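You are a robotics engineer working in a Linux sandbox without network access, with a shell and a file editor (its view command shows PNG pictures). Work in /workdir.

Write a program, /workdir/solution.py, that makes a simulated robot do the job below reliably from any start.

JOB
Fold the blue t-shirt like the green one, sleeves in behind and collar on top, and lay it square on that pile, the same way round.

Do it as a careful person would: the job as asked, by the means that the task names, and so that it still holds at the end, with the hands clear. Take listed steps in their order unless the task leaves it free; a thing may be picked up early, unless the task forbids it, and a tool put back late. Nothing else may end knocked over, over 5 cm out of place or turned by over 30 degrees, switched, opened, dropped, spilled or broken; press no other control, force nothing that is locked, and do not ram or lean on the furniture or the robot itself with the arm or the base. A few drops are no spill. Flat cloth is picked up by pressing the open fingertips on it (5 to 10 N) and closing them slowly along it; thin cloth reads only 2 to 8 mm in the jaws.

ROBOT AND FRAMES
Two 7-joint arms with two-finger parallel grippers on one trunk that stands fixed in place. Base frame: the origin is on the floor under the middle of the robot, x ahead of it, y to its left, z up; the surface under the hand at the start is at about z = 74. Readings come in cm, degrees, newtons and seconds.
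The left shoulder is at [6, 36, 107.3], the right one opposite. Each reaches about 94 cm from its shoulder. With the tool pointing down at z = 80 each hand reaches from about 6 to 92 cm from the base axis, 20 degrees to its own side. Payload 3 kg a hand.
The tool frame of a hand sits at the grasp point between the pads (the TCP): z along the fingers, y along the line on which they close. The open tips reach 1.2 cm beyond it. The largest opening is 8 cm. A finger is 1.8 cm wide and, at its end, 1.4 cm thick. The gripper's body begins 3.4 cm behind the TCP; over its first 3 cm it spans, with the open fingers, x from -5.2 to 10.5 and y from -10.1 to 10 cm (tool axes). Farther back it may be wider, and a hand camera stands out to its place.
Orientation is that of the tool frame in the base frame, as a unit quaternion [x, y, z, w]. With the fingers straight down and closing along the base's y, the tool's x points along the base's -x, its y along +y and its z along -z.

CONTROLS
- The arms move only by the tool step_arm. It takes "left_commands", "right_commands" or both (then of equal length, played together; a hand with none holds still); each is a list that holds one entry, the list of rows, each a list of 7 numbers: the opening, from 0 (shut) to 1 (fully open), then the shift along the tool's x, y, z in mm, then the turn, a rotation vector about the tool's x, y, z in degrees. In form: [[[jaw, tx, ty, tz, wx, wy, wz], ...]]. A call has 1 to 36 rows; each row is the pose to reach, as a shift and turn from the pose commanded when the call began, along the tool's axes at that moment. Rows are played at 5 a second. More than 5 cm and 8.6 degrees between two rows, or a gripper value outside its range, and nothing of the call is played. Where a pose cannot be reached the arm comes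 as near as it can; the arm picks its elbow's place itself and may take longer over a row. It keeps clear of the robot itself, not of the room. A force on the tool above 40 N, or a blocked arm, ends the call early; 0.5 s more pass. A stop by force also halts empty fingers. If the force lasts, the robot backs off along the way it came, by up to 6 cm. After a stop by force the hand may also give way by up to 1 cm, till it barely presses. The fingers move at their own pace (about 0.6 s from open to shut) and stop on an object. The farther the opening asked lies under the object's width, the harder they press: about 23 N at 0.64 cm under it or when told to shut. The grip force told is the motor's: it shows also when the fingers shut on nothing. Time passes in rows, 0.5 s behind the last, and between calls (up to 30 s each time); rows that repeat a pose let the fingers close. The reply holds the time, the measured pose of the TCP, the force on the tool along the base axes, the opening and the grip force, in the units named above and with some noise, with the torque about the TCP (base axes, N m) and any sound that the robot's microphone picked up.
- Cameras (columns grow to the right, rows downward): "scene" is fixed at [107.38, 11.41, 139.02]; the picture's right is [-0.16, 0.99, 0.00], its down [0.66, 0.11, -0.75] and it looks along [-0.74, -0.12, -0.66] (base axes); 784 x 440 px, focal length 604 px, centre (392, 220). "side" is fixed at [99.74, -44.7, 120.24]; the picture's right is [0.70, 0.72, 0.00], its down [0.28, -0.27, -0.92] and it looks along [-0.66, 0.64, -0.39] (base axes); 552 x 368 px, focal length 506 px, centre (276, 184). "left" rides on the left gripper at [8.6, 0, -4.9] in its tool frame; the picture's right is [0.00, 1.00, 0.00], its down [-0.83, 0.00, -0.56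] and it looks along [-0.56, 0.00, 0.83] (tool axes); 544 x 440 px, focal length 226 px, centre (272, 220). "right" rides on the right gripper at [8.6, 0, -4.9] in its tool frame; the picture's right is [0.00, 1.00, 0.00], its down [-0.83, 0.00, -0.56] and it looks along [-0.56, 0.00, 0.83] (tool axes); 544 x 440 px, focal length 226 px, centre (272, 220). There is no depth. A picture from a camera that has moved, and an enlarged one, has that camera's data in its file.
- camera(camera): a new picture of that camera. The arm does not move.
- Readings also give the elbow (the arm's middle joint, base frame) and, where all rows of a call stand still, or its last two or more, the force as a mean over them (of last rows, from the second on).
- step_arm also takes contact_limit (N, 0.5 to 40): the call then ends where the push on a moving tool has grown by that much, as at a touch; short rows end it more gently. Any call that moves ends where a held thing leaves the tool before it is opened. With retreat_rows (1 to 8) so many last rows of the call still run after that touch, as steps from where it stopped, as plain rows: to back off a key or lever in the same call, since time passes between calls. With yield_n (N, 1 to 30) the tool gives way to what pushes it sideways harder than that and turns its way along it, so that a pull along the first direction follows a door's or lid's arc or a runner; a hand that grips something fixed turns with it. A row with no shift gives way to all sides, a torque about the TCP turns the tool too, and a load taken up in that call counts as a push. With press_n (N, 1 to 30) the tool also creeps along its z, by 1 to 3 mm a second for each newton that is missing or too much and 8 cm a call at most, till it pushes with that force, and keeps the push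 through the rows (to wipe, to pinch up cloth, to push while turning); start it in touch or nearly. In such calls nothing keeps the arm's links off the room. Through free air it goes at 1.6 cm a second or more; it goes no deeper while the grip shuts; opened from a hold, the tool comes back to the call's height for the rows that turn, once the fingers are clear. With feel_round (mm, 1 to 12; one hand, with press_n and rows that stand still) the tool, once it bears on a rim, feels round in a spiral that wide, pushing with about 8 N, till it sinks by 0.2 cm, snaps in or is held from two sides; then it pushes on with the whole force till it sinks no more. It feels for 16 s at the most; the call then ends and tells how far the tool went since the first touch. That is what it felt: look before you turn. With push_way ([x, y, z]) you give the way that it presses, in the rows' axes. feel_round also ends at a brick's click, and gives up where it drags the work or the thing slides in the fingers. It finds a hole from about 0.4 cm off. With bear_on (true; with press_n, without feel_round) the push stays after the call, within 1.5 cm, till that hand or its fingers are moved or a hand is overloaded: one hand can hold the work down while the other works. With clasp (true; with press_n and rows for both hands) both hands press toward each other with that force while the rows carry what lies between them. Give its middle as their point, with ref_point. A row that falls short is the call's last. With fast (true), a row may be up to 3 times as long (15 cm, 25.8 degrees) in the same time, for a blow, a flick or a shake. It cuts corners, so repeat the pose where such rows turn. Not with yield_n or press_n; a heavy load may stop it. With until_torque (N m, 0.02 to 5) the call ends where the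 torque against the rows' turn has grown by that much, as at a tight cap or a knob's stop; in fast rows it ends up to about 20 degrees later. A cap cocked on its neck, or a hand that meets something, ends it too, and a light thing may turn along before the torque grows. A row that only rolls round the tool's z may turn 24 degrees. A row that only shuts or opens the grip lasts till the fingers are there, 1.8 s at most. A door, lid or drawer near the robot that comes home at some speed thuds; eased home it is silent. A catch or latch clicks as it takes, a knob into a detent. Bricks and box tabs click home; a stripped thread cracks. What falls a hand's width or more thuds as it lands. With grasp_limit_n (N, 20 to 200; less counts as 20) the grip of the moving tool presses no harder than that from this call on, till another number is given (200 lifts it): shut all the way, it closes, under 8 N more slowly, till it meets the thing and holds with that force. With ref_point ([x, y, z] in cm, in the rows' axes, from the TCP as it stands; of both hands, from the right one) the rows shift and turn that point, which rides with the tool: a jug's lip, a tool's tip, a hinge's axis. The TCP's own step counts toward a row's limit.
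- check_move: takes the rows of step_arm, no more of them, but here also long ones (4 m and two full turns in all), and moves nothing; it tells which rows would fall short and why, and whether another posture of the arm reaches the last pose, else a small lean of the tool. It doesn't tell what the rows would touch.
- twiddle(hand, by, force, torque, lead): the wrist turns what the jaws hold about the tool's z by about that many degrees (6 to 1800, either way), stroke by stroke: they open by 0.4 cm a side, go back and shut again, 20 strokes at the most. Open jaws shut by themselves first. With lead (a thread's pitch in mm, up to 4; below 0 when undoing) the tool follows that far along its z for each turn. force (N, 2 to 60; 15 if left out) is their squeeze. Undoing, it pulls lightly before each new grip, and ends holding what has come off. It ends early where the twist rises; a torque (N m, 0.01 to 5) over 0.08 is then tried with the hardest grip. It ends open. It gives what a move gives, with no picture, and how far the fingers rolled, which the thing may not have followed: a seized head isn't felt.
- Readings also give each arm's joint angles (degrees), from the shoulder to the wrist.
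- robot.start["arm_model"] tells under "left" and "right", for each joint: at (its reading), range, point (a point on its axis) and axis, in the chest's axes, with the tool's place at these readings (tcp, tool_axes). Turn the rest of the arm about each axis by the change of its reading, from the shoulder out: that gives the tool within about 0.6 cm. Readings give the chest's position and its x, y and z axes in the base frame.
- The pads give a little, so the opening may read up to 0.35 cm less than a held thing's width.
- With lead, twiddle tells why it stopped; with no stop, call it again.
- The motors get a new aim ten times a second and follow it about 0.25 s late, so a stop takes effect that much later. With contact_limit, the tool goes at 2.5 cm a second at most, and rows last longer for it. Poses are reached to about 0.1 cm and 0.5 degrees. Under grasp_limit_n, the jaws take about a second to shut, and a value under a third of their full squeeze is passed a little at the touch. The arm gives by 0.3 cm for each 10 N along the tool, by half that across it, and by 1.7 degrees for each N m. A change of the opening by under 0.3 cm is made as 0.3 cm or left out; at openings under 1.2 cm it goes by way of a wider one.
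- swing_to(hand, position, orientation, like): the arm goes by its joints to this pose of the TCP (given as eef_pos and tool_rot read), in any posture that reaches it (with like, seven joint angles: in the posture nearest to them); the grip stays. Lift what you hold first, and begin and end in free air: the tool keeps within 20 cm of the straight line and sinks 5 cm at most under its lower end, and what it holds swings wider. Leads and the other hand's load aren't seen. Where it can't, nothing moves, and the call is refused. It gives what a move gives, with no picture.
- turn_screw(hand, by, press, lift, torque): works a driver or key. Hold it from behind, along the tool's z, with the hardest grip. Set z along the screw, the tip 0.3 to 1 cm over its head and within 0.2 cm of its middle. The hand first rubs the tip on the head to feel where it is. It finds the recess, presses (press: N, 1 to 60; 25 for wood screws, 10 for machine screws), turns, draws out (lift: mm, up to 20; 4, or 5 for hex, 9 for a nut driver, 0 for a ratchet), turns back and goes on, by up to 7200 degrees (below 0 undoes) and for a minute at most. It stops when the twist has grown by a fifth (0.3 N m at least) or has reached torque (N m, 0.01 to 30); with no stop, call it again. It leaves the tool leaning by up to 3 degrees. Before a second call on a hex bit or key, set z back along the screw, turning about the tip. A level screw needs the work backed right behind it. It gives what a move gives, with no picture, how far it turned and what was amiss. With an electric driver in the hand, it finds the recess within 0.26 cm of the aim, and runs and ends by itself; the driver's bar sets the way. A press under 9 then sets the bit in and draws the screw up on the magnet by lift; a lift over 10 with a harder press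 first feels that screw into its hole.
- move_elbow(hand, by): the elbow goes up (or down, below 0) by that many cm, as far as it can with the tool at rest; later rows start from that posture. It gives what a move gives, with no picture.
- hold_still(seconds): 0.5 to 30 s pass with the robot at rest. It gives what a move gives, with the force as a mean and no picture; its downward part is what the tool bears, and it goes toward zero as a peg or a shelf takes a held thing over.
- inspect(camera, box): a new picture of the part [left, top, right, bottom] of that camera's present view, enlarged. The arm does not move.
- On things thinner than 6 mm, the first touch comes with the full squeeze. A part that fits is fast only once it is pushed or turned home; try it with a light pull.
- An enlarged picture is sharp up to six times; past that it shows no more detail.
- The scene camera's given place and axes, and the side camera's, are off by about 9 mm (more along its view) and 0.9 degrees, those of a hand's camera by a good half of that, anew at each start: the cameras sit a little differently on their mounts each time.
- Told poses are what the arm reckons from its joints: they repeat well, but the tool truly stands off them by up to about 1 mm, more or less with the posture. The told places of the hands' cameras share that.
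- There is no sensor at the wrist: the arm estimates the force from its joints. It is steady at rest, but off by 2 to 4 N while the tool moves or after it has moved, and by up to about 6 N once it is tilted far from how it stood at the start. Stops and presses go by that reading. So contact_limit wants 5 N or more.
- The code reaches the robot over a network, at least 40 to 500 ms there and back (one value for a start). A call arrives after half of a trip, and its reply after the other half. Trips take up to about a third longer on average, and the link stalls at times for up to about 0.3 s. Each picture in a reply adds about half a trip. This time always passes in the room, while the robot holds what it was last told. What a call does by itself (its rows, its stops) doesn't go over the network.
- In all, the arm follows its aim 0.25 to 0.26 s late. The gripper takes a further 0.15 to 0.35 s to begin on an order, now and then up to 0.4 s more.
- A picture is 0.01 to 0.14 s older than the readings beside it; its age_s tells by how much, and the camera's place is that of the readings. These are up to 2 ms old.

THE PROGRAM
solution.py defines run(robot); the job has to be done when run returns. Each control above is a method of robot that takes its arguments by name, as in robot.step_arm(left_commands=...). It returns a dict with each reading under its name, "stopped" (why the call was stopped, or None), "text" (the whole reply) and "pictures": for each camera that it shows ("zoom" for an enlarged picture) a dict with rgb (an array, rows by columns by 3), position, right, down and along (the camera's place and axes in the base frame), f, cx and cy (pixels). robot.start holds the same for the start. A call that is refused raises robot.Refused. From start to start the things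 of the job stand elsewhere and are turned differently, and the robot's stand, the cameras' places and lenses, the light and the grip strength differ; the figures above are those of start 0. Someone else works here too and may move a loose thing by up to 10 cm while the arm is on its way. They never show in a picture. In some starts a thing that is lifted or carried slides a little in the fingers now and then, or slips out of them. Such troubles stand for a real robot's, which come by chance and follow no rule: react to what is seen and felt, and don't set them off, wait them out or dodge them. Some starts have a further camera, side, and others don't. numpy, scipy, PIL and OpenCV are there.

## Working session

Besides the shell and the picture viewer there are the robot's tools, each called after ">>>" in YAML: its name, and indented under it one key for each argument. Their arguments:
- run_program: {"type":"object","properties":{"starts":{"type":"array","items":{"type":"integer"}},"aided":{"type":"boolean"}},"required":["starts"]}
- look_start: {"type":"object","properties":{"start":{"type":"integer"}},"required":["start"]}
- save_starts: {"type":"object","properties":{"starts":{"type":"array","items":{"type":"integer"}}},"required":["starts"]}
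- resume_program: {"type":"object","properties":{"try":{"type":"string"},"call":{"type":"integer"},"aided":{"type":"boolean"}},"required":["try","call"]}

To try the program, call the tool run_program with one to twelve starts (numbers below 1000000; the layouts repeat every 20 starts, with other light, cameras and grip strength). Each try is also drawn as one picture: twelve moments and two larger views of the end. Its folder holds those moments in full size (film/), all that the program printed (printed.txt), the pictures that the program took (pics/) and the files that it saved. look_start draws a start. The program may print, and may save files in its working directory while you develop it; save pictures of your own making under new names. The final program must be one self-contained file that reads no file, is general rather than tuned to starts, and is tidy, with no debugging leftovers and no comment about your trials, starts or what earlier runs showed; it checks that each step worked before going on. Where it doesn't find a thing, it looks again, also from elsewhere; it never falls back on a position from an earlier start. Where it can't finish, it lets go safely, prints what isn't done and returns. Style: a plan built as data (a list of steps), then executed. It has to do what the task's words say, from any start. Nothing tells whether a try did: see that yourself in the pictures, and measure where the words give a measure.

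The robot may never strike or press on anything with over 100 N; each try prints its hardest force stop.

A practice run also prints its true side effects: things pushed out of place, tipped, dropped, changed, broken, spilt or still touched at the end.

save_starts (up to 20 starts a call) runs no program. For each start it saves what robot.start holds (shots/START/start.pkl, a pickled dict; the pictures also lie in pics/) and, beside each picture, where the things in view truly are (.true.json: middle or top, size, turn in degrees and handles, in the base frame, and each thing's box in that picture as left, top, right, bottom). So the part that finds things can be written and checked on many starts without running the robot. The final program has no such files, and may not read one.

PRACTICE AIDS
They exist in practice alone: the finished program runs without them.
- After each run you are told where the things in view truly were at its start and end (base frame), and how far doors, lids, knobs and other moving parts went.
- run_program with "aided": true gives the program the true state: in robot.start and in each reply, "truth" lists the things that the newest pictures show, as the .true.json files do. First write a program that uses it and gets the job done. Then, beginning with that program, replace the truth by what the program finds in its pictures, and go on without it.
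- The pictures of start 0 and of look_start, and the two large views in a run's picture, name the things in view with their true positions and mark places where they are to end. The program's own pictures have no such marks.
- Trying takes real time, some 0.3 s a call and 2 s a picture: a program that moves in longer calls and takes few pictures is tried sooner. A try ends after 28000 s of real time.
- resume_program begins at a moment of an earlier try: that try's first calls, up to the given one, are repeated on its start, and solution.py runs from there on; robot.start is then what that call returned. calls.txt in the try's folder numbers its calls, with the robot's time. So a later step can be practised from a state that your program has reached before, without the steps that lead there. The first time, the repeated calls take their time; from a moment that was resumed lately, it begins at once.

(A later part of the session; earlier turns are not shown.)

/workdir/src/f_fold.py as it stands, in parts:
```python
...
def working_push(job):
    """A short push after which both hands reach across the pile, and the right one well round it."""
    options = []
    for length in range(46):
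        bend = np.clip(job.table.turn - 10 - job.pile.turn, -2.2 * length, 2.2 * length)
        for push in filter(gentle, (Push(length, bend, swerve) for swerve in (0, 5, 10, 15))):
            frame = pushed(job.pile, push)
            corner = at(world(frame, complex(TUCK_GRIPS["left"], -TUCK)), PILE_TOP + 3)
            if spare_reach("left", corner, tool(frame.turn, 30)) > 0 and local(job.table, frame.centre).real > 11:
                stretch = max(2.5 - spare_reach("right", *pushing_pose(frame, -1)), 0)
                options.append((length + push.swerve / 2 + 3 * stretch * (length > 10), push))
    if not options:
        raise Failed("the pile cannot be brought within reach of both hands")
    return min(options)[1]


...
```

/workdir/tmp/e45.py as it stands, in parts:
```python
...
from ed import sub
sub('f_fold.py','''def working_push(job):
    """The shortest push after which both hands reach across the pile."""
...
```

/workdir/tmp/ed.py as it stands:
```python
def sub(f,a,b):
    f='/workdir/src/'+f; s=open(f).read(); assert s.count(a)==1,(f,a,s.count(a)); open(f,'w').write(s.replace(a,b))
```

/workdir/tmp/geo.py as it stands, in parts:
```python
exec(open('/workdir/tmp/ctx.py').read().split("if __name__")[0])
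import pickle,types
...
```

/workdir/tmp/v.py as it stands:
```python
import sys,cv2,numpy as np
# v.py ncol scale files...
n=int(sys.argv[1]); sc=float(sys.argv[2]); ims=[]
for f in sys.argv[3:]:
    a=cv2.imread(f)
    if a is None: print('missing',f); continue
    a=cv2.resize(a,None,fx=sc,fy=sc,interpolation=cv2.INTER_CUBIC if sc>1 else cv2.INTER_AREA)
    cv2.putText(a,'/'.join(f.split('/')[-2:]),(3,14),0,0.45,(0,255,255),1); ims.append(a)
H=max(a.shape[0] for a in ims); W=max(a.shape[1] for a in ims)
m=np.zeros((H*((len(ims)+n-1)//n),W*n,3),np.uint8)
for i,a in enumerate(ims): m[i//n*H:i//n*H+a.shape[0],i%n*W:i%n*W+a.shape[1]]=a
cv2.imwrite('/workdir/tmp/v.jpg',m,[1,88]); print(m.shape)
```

```bash
cd /workdir && python3 - <<'EOF'
import sys; sys.path.insert(0,'/workdir/tmp')
from ed import sub
sub('f_fold.py',"3 * stretch * (length > 10)","3 * stretch")
EOF
python3 tmp/geo.py 2>&1 | sed 's/np.complex128//g' | grep pile | cut -c1-80 | md5sum; python3 tmp/geo.py 2>&1 | sed 's/np.complex128//g' | grep pile | cut -c1-80; python3 tmp/sum.py 042
```

```text
6812bf50fcedef54a2fc9865c41cb6b9  -
0 pile (67.4-37j) -6.0 push [11. -4.  0.] -> (68.9-26.1j) -10 [((65.5+5.9j), 0),
1 pile (69.9-35.4j) 24.0 push [ 12.  -26.4   0. ] -> (67.7-23.7j) -2 [((65.5+8.3
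2 pile (69.6-34.8j) 3.0 push [ 10. -13.   0.] -> (70.2-24.8j) -10 [((65.5+7.2j),
3 pile (73.4-36.4j) 8.0 push [ 14. -18.   0.] -> (73.6-22.5j) -10 [((70.5+9.5j),
4 pile (69.4-30j) -10.0 push [5. 0. 0.] -> (70.3-25.1j) -10 [((65.5+6.9j), 0), (
5 pile (66.4-16.7j) -2.0 push [ 0. -0.  0.] -> (66.4-16.7j) -2 [((65.5+15.3j), 0
6 pile (69.8-34.1j) 7.0 push [  9. -17.   0.] -> (70-25.1j) -10 [((65.5+6.9j), 0
7 pile (69.6-36.1j) 8.0 push [ 11. -18.   0.] -> (69.8-25.1j) -10 [((65.5+6.9j),
8 pile (71.2-30.7j) -11.0 push [7. 1. 0.] -> (72.5-23.8j) -10 [((65.5+8.2j), 0),
9 pile (68.8-48.3j) -16.0 push [24.  6. 10.] -> (71.4-24.5j) -10 [((65.5+7.5j), 
10 pile (73.4-30.9j) 4.0 push [  8. -14.   0.] -> (73.8-22.9j) -10 [((70.5+9.1j)
11 pile (21.7-77.9j) -29.0 push [ 34. -26.   5.] -> (42.7-51.6j) -55 [((58.5-33.
12 pile (68.9-34.9j) -24.0 push [12. 14.  0.] -> (72.4-23.5j) -10 [((65.5+8.5j),
13 pile (70.1-36.2j) -12.0 push [13.  2.  0.] -> (72.6-23.4j) -10 [((65.5+8.6j),
14 pile (70.7-34.8j) -1.0 push [11. -9.  0.] -> (71.8-23.9j) -10 [((65.5+8.1j), 
15 pile (72.8-34.4j) 0.0 push [ 12. -10.   0.] -> (73.8-22.5j) -10 [((70.5+9.5j)
16 pile (69.8-43.5j) 10.0 push [ 18. -20.   0.] -> (69.8-25.6j) -10 [((65.5+6.4j
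17 pile (65.8-22.6j) -3.0 push [ 0. -0.  0.] -> (65.8-22.6j) -3 [((65.5+9.4j), 0
18 pile (68.8-36.2j) 15.0 push [ 11.  -24.2   0. ] -> (68.2-25.3j) -9 [((65.5+6.
19 pile (68.9-44.9j) 21.0 push [ 18. -31.   0.] -> (67.2-27.2j) -10 [((65.5+4.8j
042_start11 tr.42 tr.42 tr.36 >40 tr.37 tr.37 tr.40 >39 tr.38 tr.38 tr.38 >46 >47 tl.36 tl.36 tl.52 >42 tr.37 tr.37 tr.29 [fit10 1.0] Sl.46/r.42 Sl.34/r.42 Sl.74/r.40 [hem11-] FAIL(the shirt's lower half does not lie flat) [fit12 1.44] FAIL(the shirt does not lie flat enough to tell its corners) ->1 @1282
    tr.40 tr.40 tr.18 >43 >45 tl.51 tl.42 tl.38 >39 tr.37 tr.37 tr.42 [fit18 0.81] FAIL(the shirt does not lie flat enough to tell its corners) ->1 @1738
    tr.40 tr.40 tr.00 tr.96 tr.96 tr.18 >41 tr.37 tr.37 tr.38 >45 >46 tl.49 tl.39 tl.43 >42 tr.44 tr.44 tr.40 [fit25 1.21] FAIL(the shirt does not lie flat enough to tell its corners) ->1 @2337
    tr.38 tr.38 tr.00 tr.96 tr.96 tr.49 >45 >48 tl.51 tl.31 tl.65 >42 tr.39 tr.39 tr.35 [fit31 0.31] Sl.49/r.44 Sl.20/r.44 Sl.38/r.46 [hem32+] FAIL(the left hand would not reach the shirt's right side) ->1 @3086
    tr.39 tr.39 tr.36 >41 tr.34 tr.34 tr.37 >39 tr.39 tr.39 tr.41 >42 tr.34 tr.34 tr.22 >47 >47 tl.48 tl.38 tl.62 >39 tr.40 tr.40 tr.34 [fit41 0.88] FAIL(the left hand reaches neither sleeve) ->1 @3941
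    tr.34 tr.34 tr.37 >41 tr.40 tr.40 tr.43 >41 tr.40 tr.40 tr.00 tr.02 tr.02 tr.00 tr.47 tr.47 tr.22 >46 >47 tl.44 tl.44 tl.46 >41 tr.43 tr.43 tr.38 [fit49 1.45] FAIL(the shirt does not lie flat enough to tell its corners) ->1 @4837
    tr.39 tr.39 tr.62 >32 tr.42 tr.42 tr.34 >47 >48 tl.38 tl.38 tl.46 >42 tr.40 tr.40 tr.36 [fit56 0.27] FAIL(swing_to was refused: it found no way there; nothing moved) Sl.52/r.38 Sl.42/r.38 [ 5451] Traceback (most r [ 5451] END
042_start31 tr.40 tr.40 tr.33 >41 tr.40 tr.40 tr.41 >44 >47 tl.44 tl.44 tl.37 >41 tr.37 tr.37 tr.41 [fit9 0.86] FAIL(the shirt does not lie flat enough to tell its corners) ->1 @888
    tr.40 tr.40 tr.37 >41 tr.40 tr.40 tr.44 >45 >47 tl.51 tl.40 tl.59 >42 tr.40 tr.40 tr.48 [fit16 0.8] Sl.51/r.40 Sl.33/r.40 Sl.37/r.41 [hem17+] Ml.48/r.37 Ml.37/r.37 Ml.41/r.48 [body18-] FAIL(the shirt does not lie flat with its print up) [fit19 1.05] ->2 @1898 Sl.48/r.37 Sl.22/r.37 Sl.44/r.41 [hem20+] Ml.55/r.37 Ml.33/r.37 Ml.37/r.44 [body21-] FAIL(the shirt does not lie flat with its print up) ->1 @2303
    tr.40 tr.40 tr.33 >42 tr.40 tr.40 tr.33 >46 >48 tl.55 tl.37 tl.63 >43 tr.37 tr.37 tr.37 [fit28 0.58] Sl.48/r.37 Sl.37/r.37 Sl.85/r.37 [hem29-] FAIL(the shirt's lower half does not lie flat) [fit30 1.46] FAIL(the shirt does not lie flat enough to tell its corners) ->1 @3054
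    tr.40 tr.40 tr.44 >44 >48 tl.51 tl.40 tl.67 >42 tr.40 tr.40 tr.44 [fit36 0.51] FAIL(an upper corner is covered) [fit37 0.5] ->2 @3453 FAIL(an upper corner is covered) ->1 @3468
    tr.40 tr.40 tr.44 >43 >45 tl.48 tl.07 tl.70 >42 tr.40 tr.40 tr.37 [fit43 0.29] Sl.51/r.40 Sl.40/r.40 Sl.74/r.44 [hem44+] Ml.40/r.37 Ml.40/r.37 Ml.41/r.41 [body45-] FAIL(the shirt does not lie flat with its print up) [fit46 0.41] ->2 @4475 Sl.51/r.40 Sl.40/r.40 Sl.44/r.37 [hem47+] Ml.48/r.37 Ml.37/r.37 Ml.33/r.30 [body48-] FAIL(the shirt does not lie flat with its print up) ->1 @4764
    tr.40 tr.40 tr.48 >44 >45 tl.48 tl.48 tl.67 >39 tr.40 tr.40 tr.67 [fit54 1.3] FAIL(the shirt does not lie flat enough to tell its corners) ->1 @5263
    tr.40 tr.40 tr.00 tr.92 tr.92 tr.33 [ 5412] Traceback (most r [ 5412] END
042_start51 tr.45 tr.45 tr.35 >39 tr.42 tr.42 tr.48 >41 tr.38 tr.38 tr.22 >44 >45 tl.45 tl.45 tl.62 >40 tr.35 tr.35 tr.38 [fit10 0.52] Sl.50/r.35 Sl.40/r.35 Sl.42/r.35 [hem11+] Ml.51/r.40 Ml.42/r.40 Ml.38/r.32 [body12+] Hl.46/r.38 Hl.35/r.38 Hl.38/r.38 [half13+] [half15+] Pl.30/r.26 Pl.30/r.26 Pl.53/r.82 [neat17 []] [ 2006] END
042_start71 tr.41 tr.41 tr.31 >41 tr.40 tr.40 tr.38 >40 tr.44 tr.44 tr.38 >42 tr.37 tr.37 tr.34 >46 >49 tl.40 tl.40 tl.42 >42 tr.41 tr.41 tr.38 [fit11 1.04] Sl.51/r.40 Sl.31/r.40 Sl.61/r.38 [hem12+] Ml.54/r.42 Ml.54/r.42 Ml.38/r.42 [body13-] FAIL(the shirt does not lie flat with its print up) [fit14 1.23] FAIL(the shirt does not lie flat enough to tell its corners) ->1 @1546
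    tr.43 tr.43 tr.38 >42 tr.35 tr.35 tr.35 >39 tr.43 tr.43 tr.67 tr.43 tr.43 tr.43 >26 tr.39 tr.39 tr.24 >34 tr.40 tr.40 tr.46 >40 tr.36 tr.36 tr.47 >35 tr.42 tr.42 tr.61 tr.44 tr.44 tr.41 >33 tr.35 tr.35 tr.38 >44 >46 tl.52 tl.42 tl.45 >42 tr.45 tr.45 tr.22 [fit29 0.48] Sl.52/r.40 Sl.33/r.40 Sl.74/r.37 [hem30+] Ml.52/r.39 Ml.32/r.39 Ml.46/r.38 [body31+] Hl.46/r.36 Hl.29/r.36 Hl.36/r.40 [half32+] [half34+] Pl.26/r.30 Pl.26/r.30 Pl.41/r.76 [neat36 ['it has a pleat']] FAIL(the shirt does not lie neatly on the pile: it has a pleat) [half37-] FAIL(the shirt is not folded in half neatly) clear_piler.37 clear_piler.37 clear_piler.28 ->1 @4494
    tr.38 tr.38 tr.70 >38 tr.43 tr.42 tr.46 >39 tr.40 tr.40 tr.48 >41 tr.40 tr.40 tr.46 >39 tr.38 tr.38 tr.46 >36 tr.41 tr.41 tr.44 >40 tr.40 tr.40 tr.39 [ 5428] Traceback (most r [ 5428] END
042_start81 tl.42 tl.42 tl.66 >38 tl.42 tl.42 tl.32 >44 tr.35 tr.35 tr.34 [fit6 0.59] Sl.47/r.40 Sl.37/r.40 Sl.36/r.36 [hem7+] Ml.51/r.42 Ml.41/r.42 Ml.38/r.29 [body8+] Hl.51/r.45 Hl.41/r.45 Hl.48/r.34 [half9+] [half11+] Pl.28/r.29 Pl.26/r.29 Pl.55/r.67 [neat13 ['its edges are off']] FAIL(the shirt does not lie neatly on the pile: its edges are off) [half14-] FAIL(the shirt is not folded in half neatly) clear_piler.35 clear_piler.35 clear_piler.69 ->1 @1903
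    tl.54 tl.24 tl.71 >30 tl.35 tl.35 tl.00 tl.01 tl.01 tl.36 >45 tr.35 tr.35 tr.31 [fit21 0.68] Sl.49/r.37 Sl.20/r.37 Sl.48/r.36 [hem22+] Ml.47/r.38 Ml.37/r.38 Ml.36/r.38 [body24+] Hl.51/r.38 Hl.51/r.38 Hl.36/r.43 [half25+] [half27+] Pl.24/r.31 Pl.24/r.31 Pl.59/r.71 FAIL(step_arm was refused: row 1 steps farther than a row can; nothing move) [half29-] FAIL(the shirt is not folded in half neatly) ->1 @3435
    tl.42 tl.42 tl.95 >14 tl.38 tl.40 tl.48 >27 tl.34 tl.34 tl.27 >39 tl.35 tl.35 tl.45 >38 tl.34 tl.34 tl.38 >45 tr.40 tr.40 tr.38 [fit38 0.6] Sl.54/r.35 Sl.24/r.35 Sl.43/r.38 [hem39+] Ml.41/r.35 Ml.41/r.35 Ml.41/r.38 [body40+] Hl.49/r.38 Hl.49/r.38 Hl.39/r.45 [half41+] [half43+] Pl.29/r.32 Pl.29/r.32 Pl.57/r.78 [neat45 ['it has a pleat']] FAIL(the shirt does not lie neatly on the pile: it has a pleat) [half46-] FAIL(the shirt is not folded in half neatly) clear_piler.40 clear_piler.40 clear_piler.00 clear_piler.00 clear_piler.00 clear_piler.22 [ 5412] Traceback (most r Traceback (most recent ca [ 5412] END
042_start83 tl.42 tl.42 tl.34 >38 tl.42 tl.42 tl.36 >40 tl.34 tl.34 tl.44 >43 tr.39 tr.39 tr.44 [fit7 0.8] Sl.50/r.37 Sl.21/r.37 Sl.47/r.47 [hem8+] Ml.45/r.39 Ml.16/r.39 Ml.42/r.34 [body11+] Hl.47/r.37 Hl.37/r.37 Hl.44/r.44 [half12+] [half14+] Pl.25/r.28 Pl.25/r.28 Pl.70/r.65 [neat16 []] [ 2006] END
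042_start89 tl.41 tl.41 tl.51 >37 tl.38 tl.38 tl.36 >35 tl.32 tl.32 tl.69 tl.41 tl.41 tl.45 >30 tl.41 tl.41 tl.60 tl.41 tl.41 tl.27 >44 tr.35 tr.35 tr.48 [fit12 0.65] FAIL(the shirt does not lie flat enough to tell its corners) ->1 @1448
    tl.53 tl.53 tl.36 >44 tr.38 tr.38 tr.36 [fit17 0.43] Sl.44/r.41 Sl.14/r.41 Sl.18/r.36 [hem18+] Ml.53/r.38 Ml.32/r.38 Ml.36/r.39 [body20+] Hl.47/r.35 Hl.17/r.35 Hl.36/r.36 [half21+] [half23+] Pl.25/r.31 Pl.25/r.31 Pl.45/r.63 [neat25 []] FAIL(the arm was stopped: stopped in row 11 (right hand): the force on the ) ->7 @2806 [ 2853] END
042_start90 tl.41 tl.41 tl.64 >38 tl.35 tl.35 tl.41 >36 tl.41 tl.41 tl.46 >46 tr.41 tr.41 tr.46 [fit7 0.53] Sl.47/r.41 Sl.35/r.41 Sl.61/r.41 [hem8+] Ml.49/r.35 Ml.49/r.35 Ml.32/r.32 [body10+] Hl.47/r.38 Hl.18/r.38 Hl.38/r.41 [half11+] [half13+] Pl.31/r.25 Pl.31/r.25 Pl.81/r.72 [neat15 []] [ 2058] END
042_start91 tr.41 tr.41 tr.29 >41 tr.39 tr.39 tr.42 >38 tr.39 tr.39 tr.44 >39 tr.39 tr.39 tr.46 >42 tr.41 tr.41 tr.44 >45 >48 tl.35 tl.35 tl.27 >43 tr.41 tr.41 tr.46 [fit12 0.58] FAIL(the shirt does not lie flat enough to tell its corners) ->1 @1350
    tr.41 tr.41 tr.50 >43 >46 tl.45 tl.16 tl.48 >42 tr.41 tr.39 tr.23 [fit18 1.4] FAIL(the shirt does not lie flat enough to tell its corners) ->1 @1915
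    tr.39 tr.39 tr.42 >49 >51 tl.51 tl.30 tl.67 >45 tr.39 tr.39 tr.65 [fit24 0.63] Sl.47/r.43 Sl.37/r.43 Sl.78/r.48 [hem25-] FAIL(the shirt's lower half does not lie flat) [fit26 0.71] ->2 @2683 Sl.54/r.41 Sl.35/r.41 Sl.67/r.25 [hem27-] FAIL(the shirt's lower half does not lie flat) ->1 @2861
    tr.43 tr.43 tr.42 >36 tr.45 tr.45 tr.44 >38 tr.41 tr.41 tr.42 >43 >44 tl.45 tl.37 tl.65 >38 tr.39 tr.39 tr.40 [fit35 1.1] FAIL(an upper corner is covered) [fit36 1.09] ->2 @3519 FAIL(an upper corner is covered) ->1 @3540
    tr.41 tr.41 tr.42 >44 >45 tl.39 tl.39 tl.42 >38 tr.41 tr.41 tr.27 [fit42 1.31] FAIL(the shirt does not lie flat enough to tell its corners) ->1 @3973
    tr.39 tr.39 tr.44 >43 >48 tl.43 tl.43 tl.48 >44 tr.37 tr.37 tr.40 [fit48 1.0] FAIL(the shirt does not lie flat enough to tell its corners) ->1 @4582
    tr.41 tr.41 tr.23 >41 tr.39 tr.39 tr.42 >44 >45 tl.39 tl.39 tl.42 >40 tr.39 tr.39 tr.67 [fit55 0.9] FAIL(an upper corner is covered) [fit56 0.9] ->2 @5208 FAIL(an upper corner is covered) ->1 @5226
    tr.37 tr.37 tr.42 >45 >46 tl.47 tl.39 tl.34 >43 [ 5410] Traceback (most r [ 5410] END
042_start95 tl.38 tl.38 tl.41 >38 tl.38 tl.38 tl.38 >37 tl.35 tl.35 tl.43 >42 tl.41 tl.41 tl.41 >40 tl.41 tl.41 tl.26 >45 tr.41 tr.41 tr.49 [fit9 0.4] Sl.52/r.35 Sl.35/r.35 Sl.52/r.38 [hem10+] Ml.47/r.38 Ml.35/r.38 Ml.38/r.41 [body12+] Hl.55/r.38 Hl.35/r.38 Hl.41/r.38 [half13+] [half15+] Pl.31/r.31 Pl.31/r.31 Pl.67/r.75 [neat17 ['its edges are off']] FAIL(the shirt does not lie neatly on the pile: its edges are off) [half18-] FAIL(the shirt is not folded in half neatly) clear_piler.41 clear_piler.41 clear_piler.35 ->1 @2545
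    tl.52 tl.23 tl.38 >33 tl.38 tl.38 tl.41 >46 tr.41 tr.41 tr.32 [fit25 0.52] Sl.47/r.41 Sl.38/r.41 Sl.41/r.38 [hem26+] Ml.52/r.38 Ml.32/r.38 Ml.35/r.41 [body28+] Hl.38/r.41 Hl.38/r.41 Hl.38/r.41 [half29+] [half31+] Pl.31/r.31 Pl.31/r.28 Pl.52/r.38 Pr.80 Pr.80 Pr.41 Pr.44 Pr.44 FAIL(the arm was stopped: stopped in row 1 (right hand): the force on the t) FAIL(a hand fell short of its pose) [half33-] FAIL(the shirt is not folded in half neatly) ->1 @3736
    tl.38 tl.38 tl.61 >25 tl.41 tl.41 tl.61 tl.41 tl.41 tl.41 >41 tl.38 tl.38 tl.35 >42 tl.44 tl.44 tl.46 >42 tl.35 tl.35 tl.41 >44 tr.38 tr.38 tr.46 [fit45 0.82] FAIL(swing_to was refused: it found no way there; nothing moved) Sl.38/r.35 Sl.38/r.35 Sl.67/r.38 [hem46+] Ml.38/r.38 Ml.38/r.38 Ml.41/r.43 [body48-] FAIL(the shirt does not lie flat with its print up) [fit49 1.16] FAIL(the shirt does not lie flat enough to tell its corners) ->1 @5311
    tl.44 tl.44 tl.00 tl.02 tl.02 tl.29 [ 5415] Traceback (most r [ 5415] END
042_start98 tl.38 tl.38 tl.48 >38 tl.35 tl.35 tl.45 >37 tl.35 tl.35 tl.42 >42 tl.42 tl.42 tl.45 >43 tr.45 tr.45 tr.51 [fit8 0.98] Sl.51/r.38 Sl.42/r.38 Sl.42/r.61 [hem9+] Ml.54/r.42 Ml.22/r.42 Ml.38/r.45 [body12+] Hl.45/r.42 Hl.35/r.42 Hl.42/r.58 [half13+] [half15+] Pl.31/r.28 Pl.31/r.31 Pl.58/r.70 [neat17 []] [ 2131] END
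042_start99 tl.42 tl.42 tl.66 >38 tl.35 tl.35 tl.37 >35 tl.35 tl.35 tl.41 >44 tr.40 tr.40 tr.37 [fit7 0.86] Sl.54/r.39 Sl.33/r.39 Sl.71/r.42 [hem8-] FAIL(the shirt's lower half does not lie flat) [fit9 1.59] FAIL(the shirt does not lie flat enough to tell its corners) ->1 @1246
    tl.51 tl.51 tl.00 tl.96 tl.96 tl.44 >43 tr.35 tr.35 tr.53 [fit14 0.66] Sl.54/r.44 Sl.23/r.44 Sl.37/r.70 [hem15+] Ml.49/r.39 Ml.39/r.39 Ml.41/r.41 [body16+] Hl.56/r.39 Hl.56/r.39 Hl.36/r.44 [half17+] [half19+] Pl.25/r.27 Pl.25/r.27 Pl.77/r.80 [neat21 []] [ 2691] END
```

```bash
cd /workdir && python3 tmp/v.py 4 0.9 runs/042_start11/see{010,011,018,025,031,032,041,049,056}.png runs/042_start31/see{009,016,017,018,020,021,028} 2>&1 | tail -1; R=runs/042_start; python3 tmp/v.py 4 0.9 ${R}11/see{010,011,018,025,031,032,041,049}.png ${R}31/see{009,016,017,018,020,021,028,029}.png
```

```text
(702, 1440, 3)
(936, 1440, 3)
```

View /workdir/tmp/v.jpg

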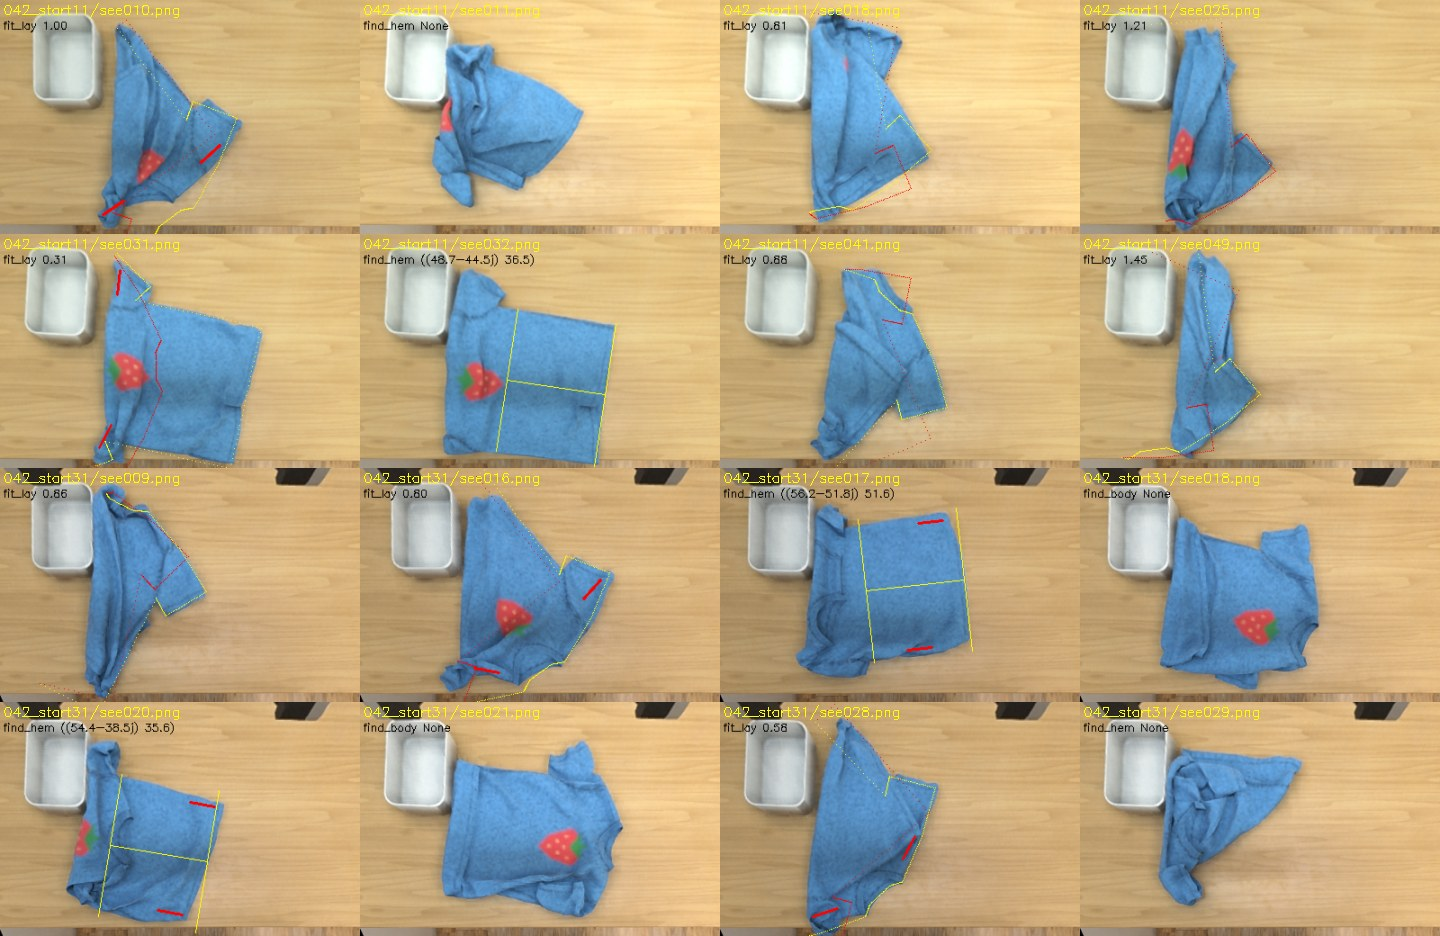

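```bash
cd /workdir && awk '/STEP lay it out by its hem/{c++} c==1||c==2' runs/042_start31/log.txt | grep -v "BENCH\|PLAN\|PIC" | head -42 | cut -c1-250
```

```text
[ 1653] STEP lay it out by its hem with the print up
[ 1653] GRIP left 8.2 (52.4-34j) -38
[ 1653] GRIP right 2.6 (70.6-55.6j) -38
[ 1655] 266s swing swing<approach<lay_by_hem r:[70.6,-55.6,94.0]F[0,1,0]w7.99q[-44,34,33,96,-21,56,34] 
[ 1658] 270s swing swing<approach<lay_by_hem l:[52.4,-33.9,93.9]F[1,1,-1]w4.77q[60,55,-4,59,-4,47,22] 
[ 1660] 272s step_ take<lay_by_hem<run l:[52.4,-34.1,83.1]F[1,2,-1]w4.48q[60,65,-4,58,-5,38,23] r:[70.7,-55.7,83.0]F[-1,0,0]w4.37q[-42,44,28,96,-27,46,38] 
[ 1672] 274s step_ take<lay_by_hem<run l:[52.3,-34.2,76.0]F[1,1,0]w4.37q[59,75,-4,50,-5,36,24] r:[70.6,-55.7,75.9]F[-2,1,0]w4.37q[-38,52,24,94,-29,41,39] 
[ 1743] 281s step_ pinch<take<lay_by_hem l:[52.7,-34.4,75.8]F[0,2,8]w0.44q[59,77,-4,46,-5,37,24] r:[70.8,-55.6,75.6]F[-2,1,8]w0.48q[-38,52,23,93,-29,40,39] 
[ 1753] 282s step_ take<lay_by_hem<run l:[52.2,-33.9,78.3]F[0,1,-1]w0.41q[60,70,-4,55,-5,36,24] r:[70.5,-55.6,78.5]F[-1,2,0]w0.48q[-39,48,24,96,-28,42,38] 
[ 1782] 286s step_ carry_stretched<lay_forward<lay_by_hem l:[48.8,-31.4,121.4]F[1,2,-1]w0.41q[40,28,20,73,13,46,-2] r:[66.6,-53.5,121.5]F[-1,0,2]w0.44q[-53,12,39,86,0,79,36] 
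[ 1785] FILM 29 scene
[ 1787] FILM 30 side
[ 1838] 292s step_ carry_stretched<lay_forward<lay_by_hem l:[61.1,-21.2,90.4]F[1,0,-1]w0.37q[50,58,-2,54,-8,66,0] r:[78.8,-43.3,90.5]F[-1,0,0]w0.44q[-29,43,28,88,-15,47,51] 
[ 1840] FILM 31 scene
[ 1843] FILM 32 side
[ 1860] 294s step_ carry_stretched<lay_by_hem<run l:[66.4,-16.9,80.5]F[0,0,-1]w0.37q[45,67,-3,53,-9,56,-3] r:[84.2,-38.8,80.6]F[-1,-1,0]w0.44q[-18,62,23,68,-17,47,54] 
[ 1863] FILM 33 scene
[ 1865] FILM 34 side
[ 1877] 298s step_ release<set_down<lay_by_hem l:[66.4,-16.9,90.0]F[0,1,-1]w4.77q[45,58,-2,55,-9,62,-4] r:[84.2,-38.9,90.3]F[0,-1,0]w4.77q[-20,53,26,70,-16,54,54] 
[ 1880] 301s swing swing<rest<look l:[37.1,13.4,106.0]F[1,1,0]w4.77q[36,-28,0,149,0,59,0] 
[ 1882] 304s swing swing<look<locate_shirt r:[59.1,-34.5,112.0]F[0,1,-1]w4.77q[-17,0,16,110,7,77,42] 
[ 1883] 305s step_ swing<look<locate_shirt r:[59.2,-34.5,112.0]F[0,1,-1]w7.96q[-17,0,16,110,7,77,42] 
[ 1884] SEE find_body None
[ 1884] FAILED see_body<run<run the shirt does not lie flat with its print up
[ 1886] 307s step_ let_go<run<run l:[31.1,21.4,110.0]F[0,-1,1]w4.77q[33,-50,-2,157,-2,73,-4] 
[ 1887] 309s swing swing<rest<let_go l:[37.1,13.5,106.0]F[1,1,0]w4.77q[35,-28,1,149,1,60,0] 
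[ 1890] 312s step_ let_go<run<run r:[53.3,-42.5,116.0]F[1,1,1]w4.77q[-21,-10,10,115,7,83,32] 
[ 1892] 314s swing swing<rest<let_go r:[28.7,-67.1,106.0]F[0,1,1]w4.77q[-54,-28,1,149,0,60,0] 
[ 1895] 316s swing swing<look<locate_shirt r:[59.1,-34.6,112.0]F[0,1,-1]w4.77q[-17,0,16,111,7,77,42] 
[ 1896] 318s step_ swing<look<locate_shirt r:[59.1,-34.6,112.0]F[0,1,-1]w7.96q[-17,0,16,110,7,77,42] 
[ 1898] SEE fit_lay ((((89.1-20.1j) -155.3) ((78.3-24.4j) 38.7)) 1.05)
[ 1898] SEE retreat 2
[ 1898] STEP lay it out by its shoulders
[ 1898] GRIP left 5.8 (52.8-25.9j) 8
[ 1898] GRIP right 0.4 (63.4-51.8j) 44
[ 1902] 323s swing swing<approach<lay_by_shoulders r:[63.4,-51.8,93.9]F[-1,-1,1]w7.96q[-32,18,18,116,-8,47,-55] 
[ 1905] 326s swing swing<approach<lay_by_shoulders l:[52.8,-25.9,94.0]F[1,1,0]w4.77q[53,52,0,58,0,70,60] 
[ 1906] 328s step_ take<lay_by_shoulders<run l:[52.8,-25.9,83.0]F[0,0,0]w4.48q[53,60,0,61,0,59,61] r:[63.4,-51.8,83.0]F[-1,0,1]w4.37q[-31,30,16,117,-14,35,-50] 
[ 1918] 330s step_ take<lay_by_shoulders<run l:[52.8,-26.0,76.1]F[0,1,2]w4.22q[53,68,0,57,0,55,61] r:[63.4,-51.7,75.9]F[0,0,0]w4.37q[-29,39,13,115,-17,28,-48] 
[ 1991] 337s step_ pinch<take<lay_by_shoulders l:[52.8,-26.1,75.9]F[0,-1,7]w0.44q[53,68,0,56,0,55,61] r:[63.5,-51.8,75.5]F[0,1,7]w0.44q[-29,40,12,114,-17,28,-48] 
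[ 2003] 339s step_ take<lay_by_shoulders<run l:[52.8,-25.8,78.5]F[0,0,0]w0.44q[53,64,0,59,0,56,61] r:[63.2,-51.8,78.6]F[-1,0,0]w0.41q[-30,35,14,116,-16,30,-49] 
[ 2029] 341s step_ carry_stretched<lay_forward<lay_by_shoulders l:[48.8,-31.5,121.5]F[2,0,-2]w0.41q[44,28,14,73,17,46,51] r:[66.2,-53.3,121.6]F[0,0,-1]w0.41q[-31,6,15,92,2,73,-21] 
```

```bash
cd /workdir && R=runs/042_start; python3 tmp/v.py 3 0.8 ${R}31/film0{29_scene,31_scene,33_scene,30_side,32_side,34_side}.jpg ${R}31/see0{44,45,47,48}.png ${R}71/see0{12,13,30,31}.png ${R}51/see0{11,12}.png
```

```text
(2112, 1881, 3)
```

View /workdir/tmp/v.jpg

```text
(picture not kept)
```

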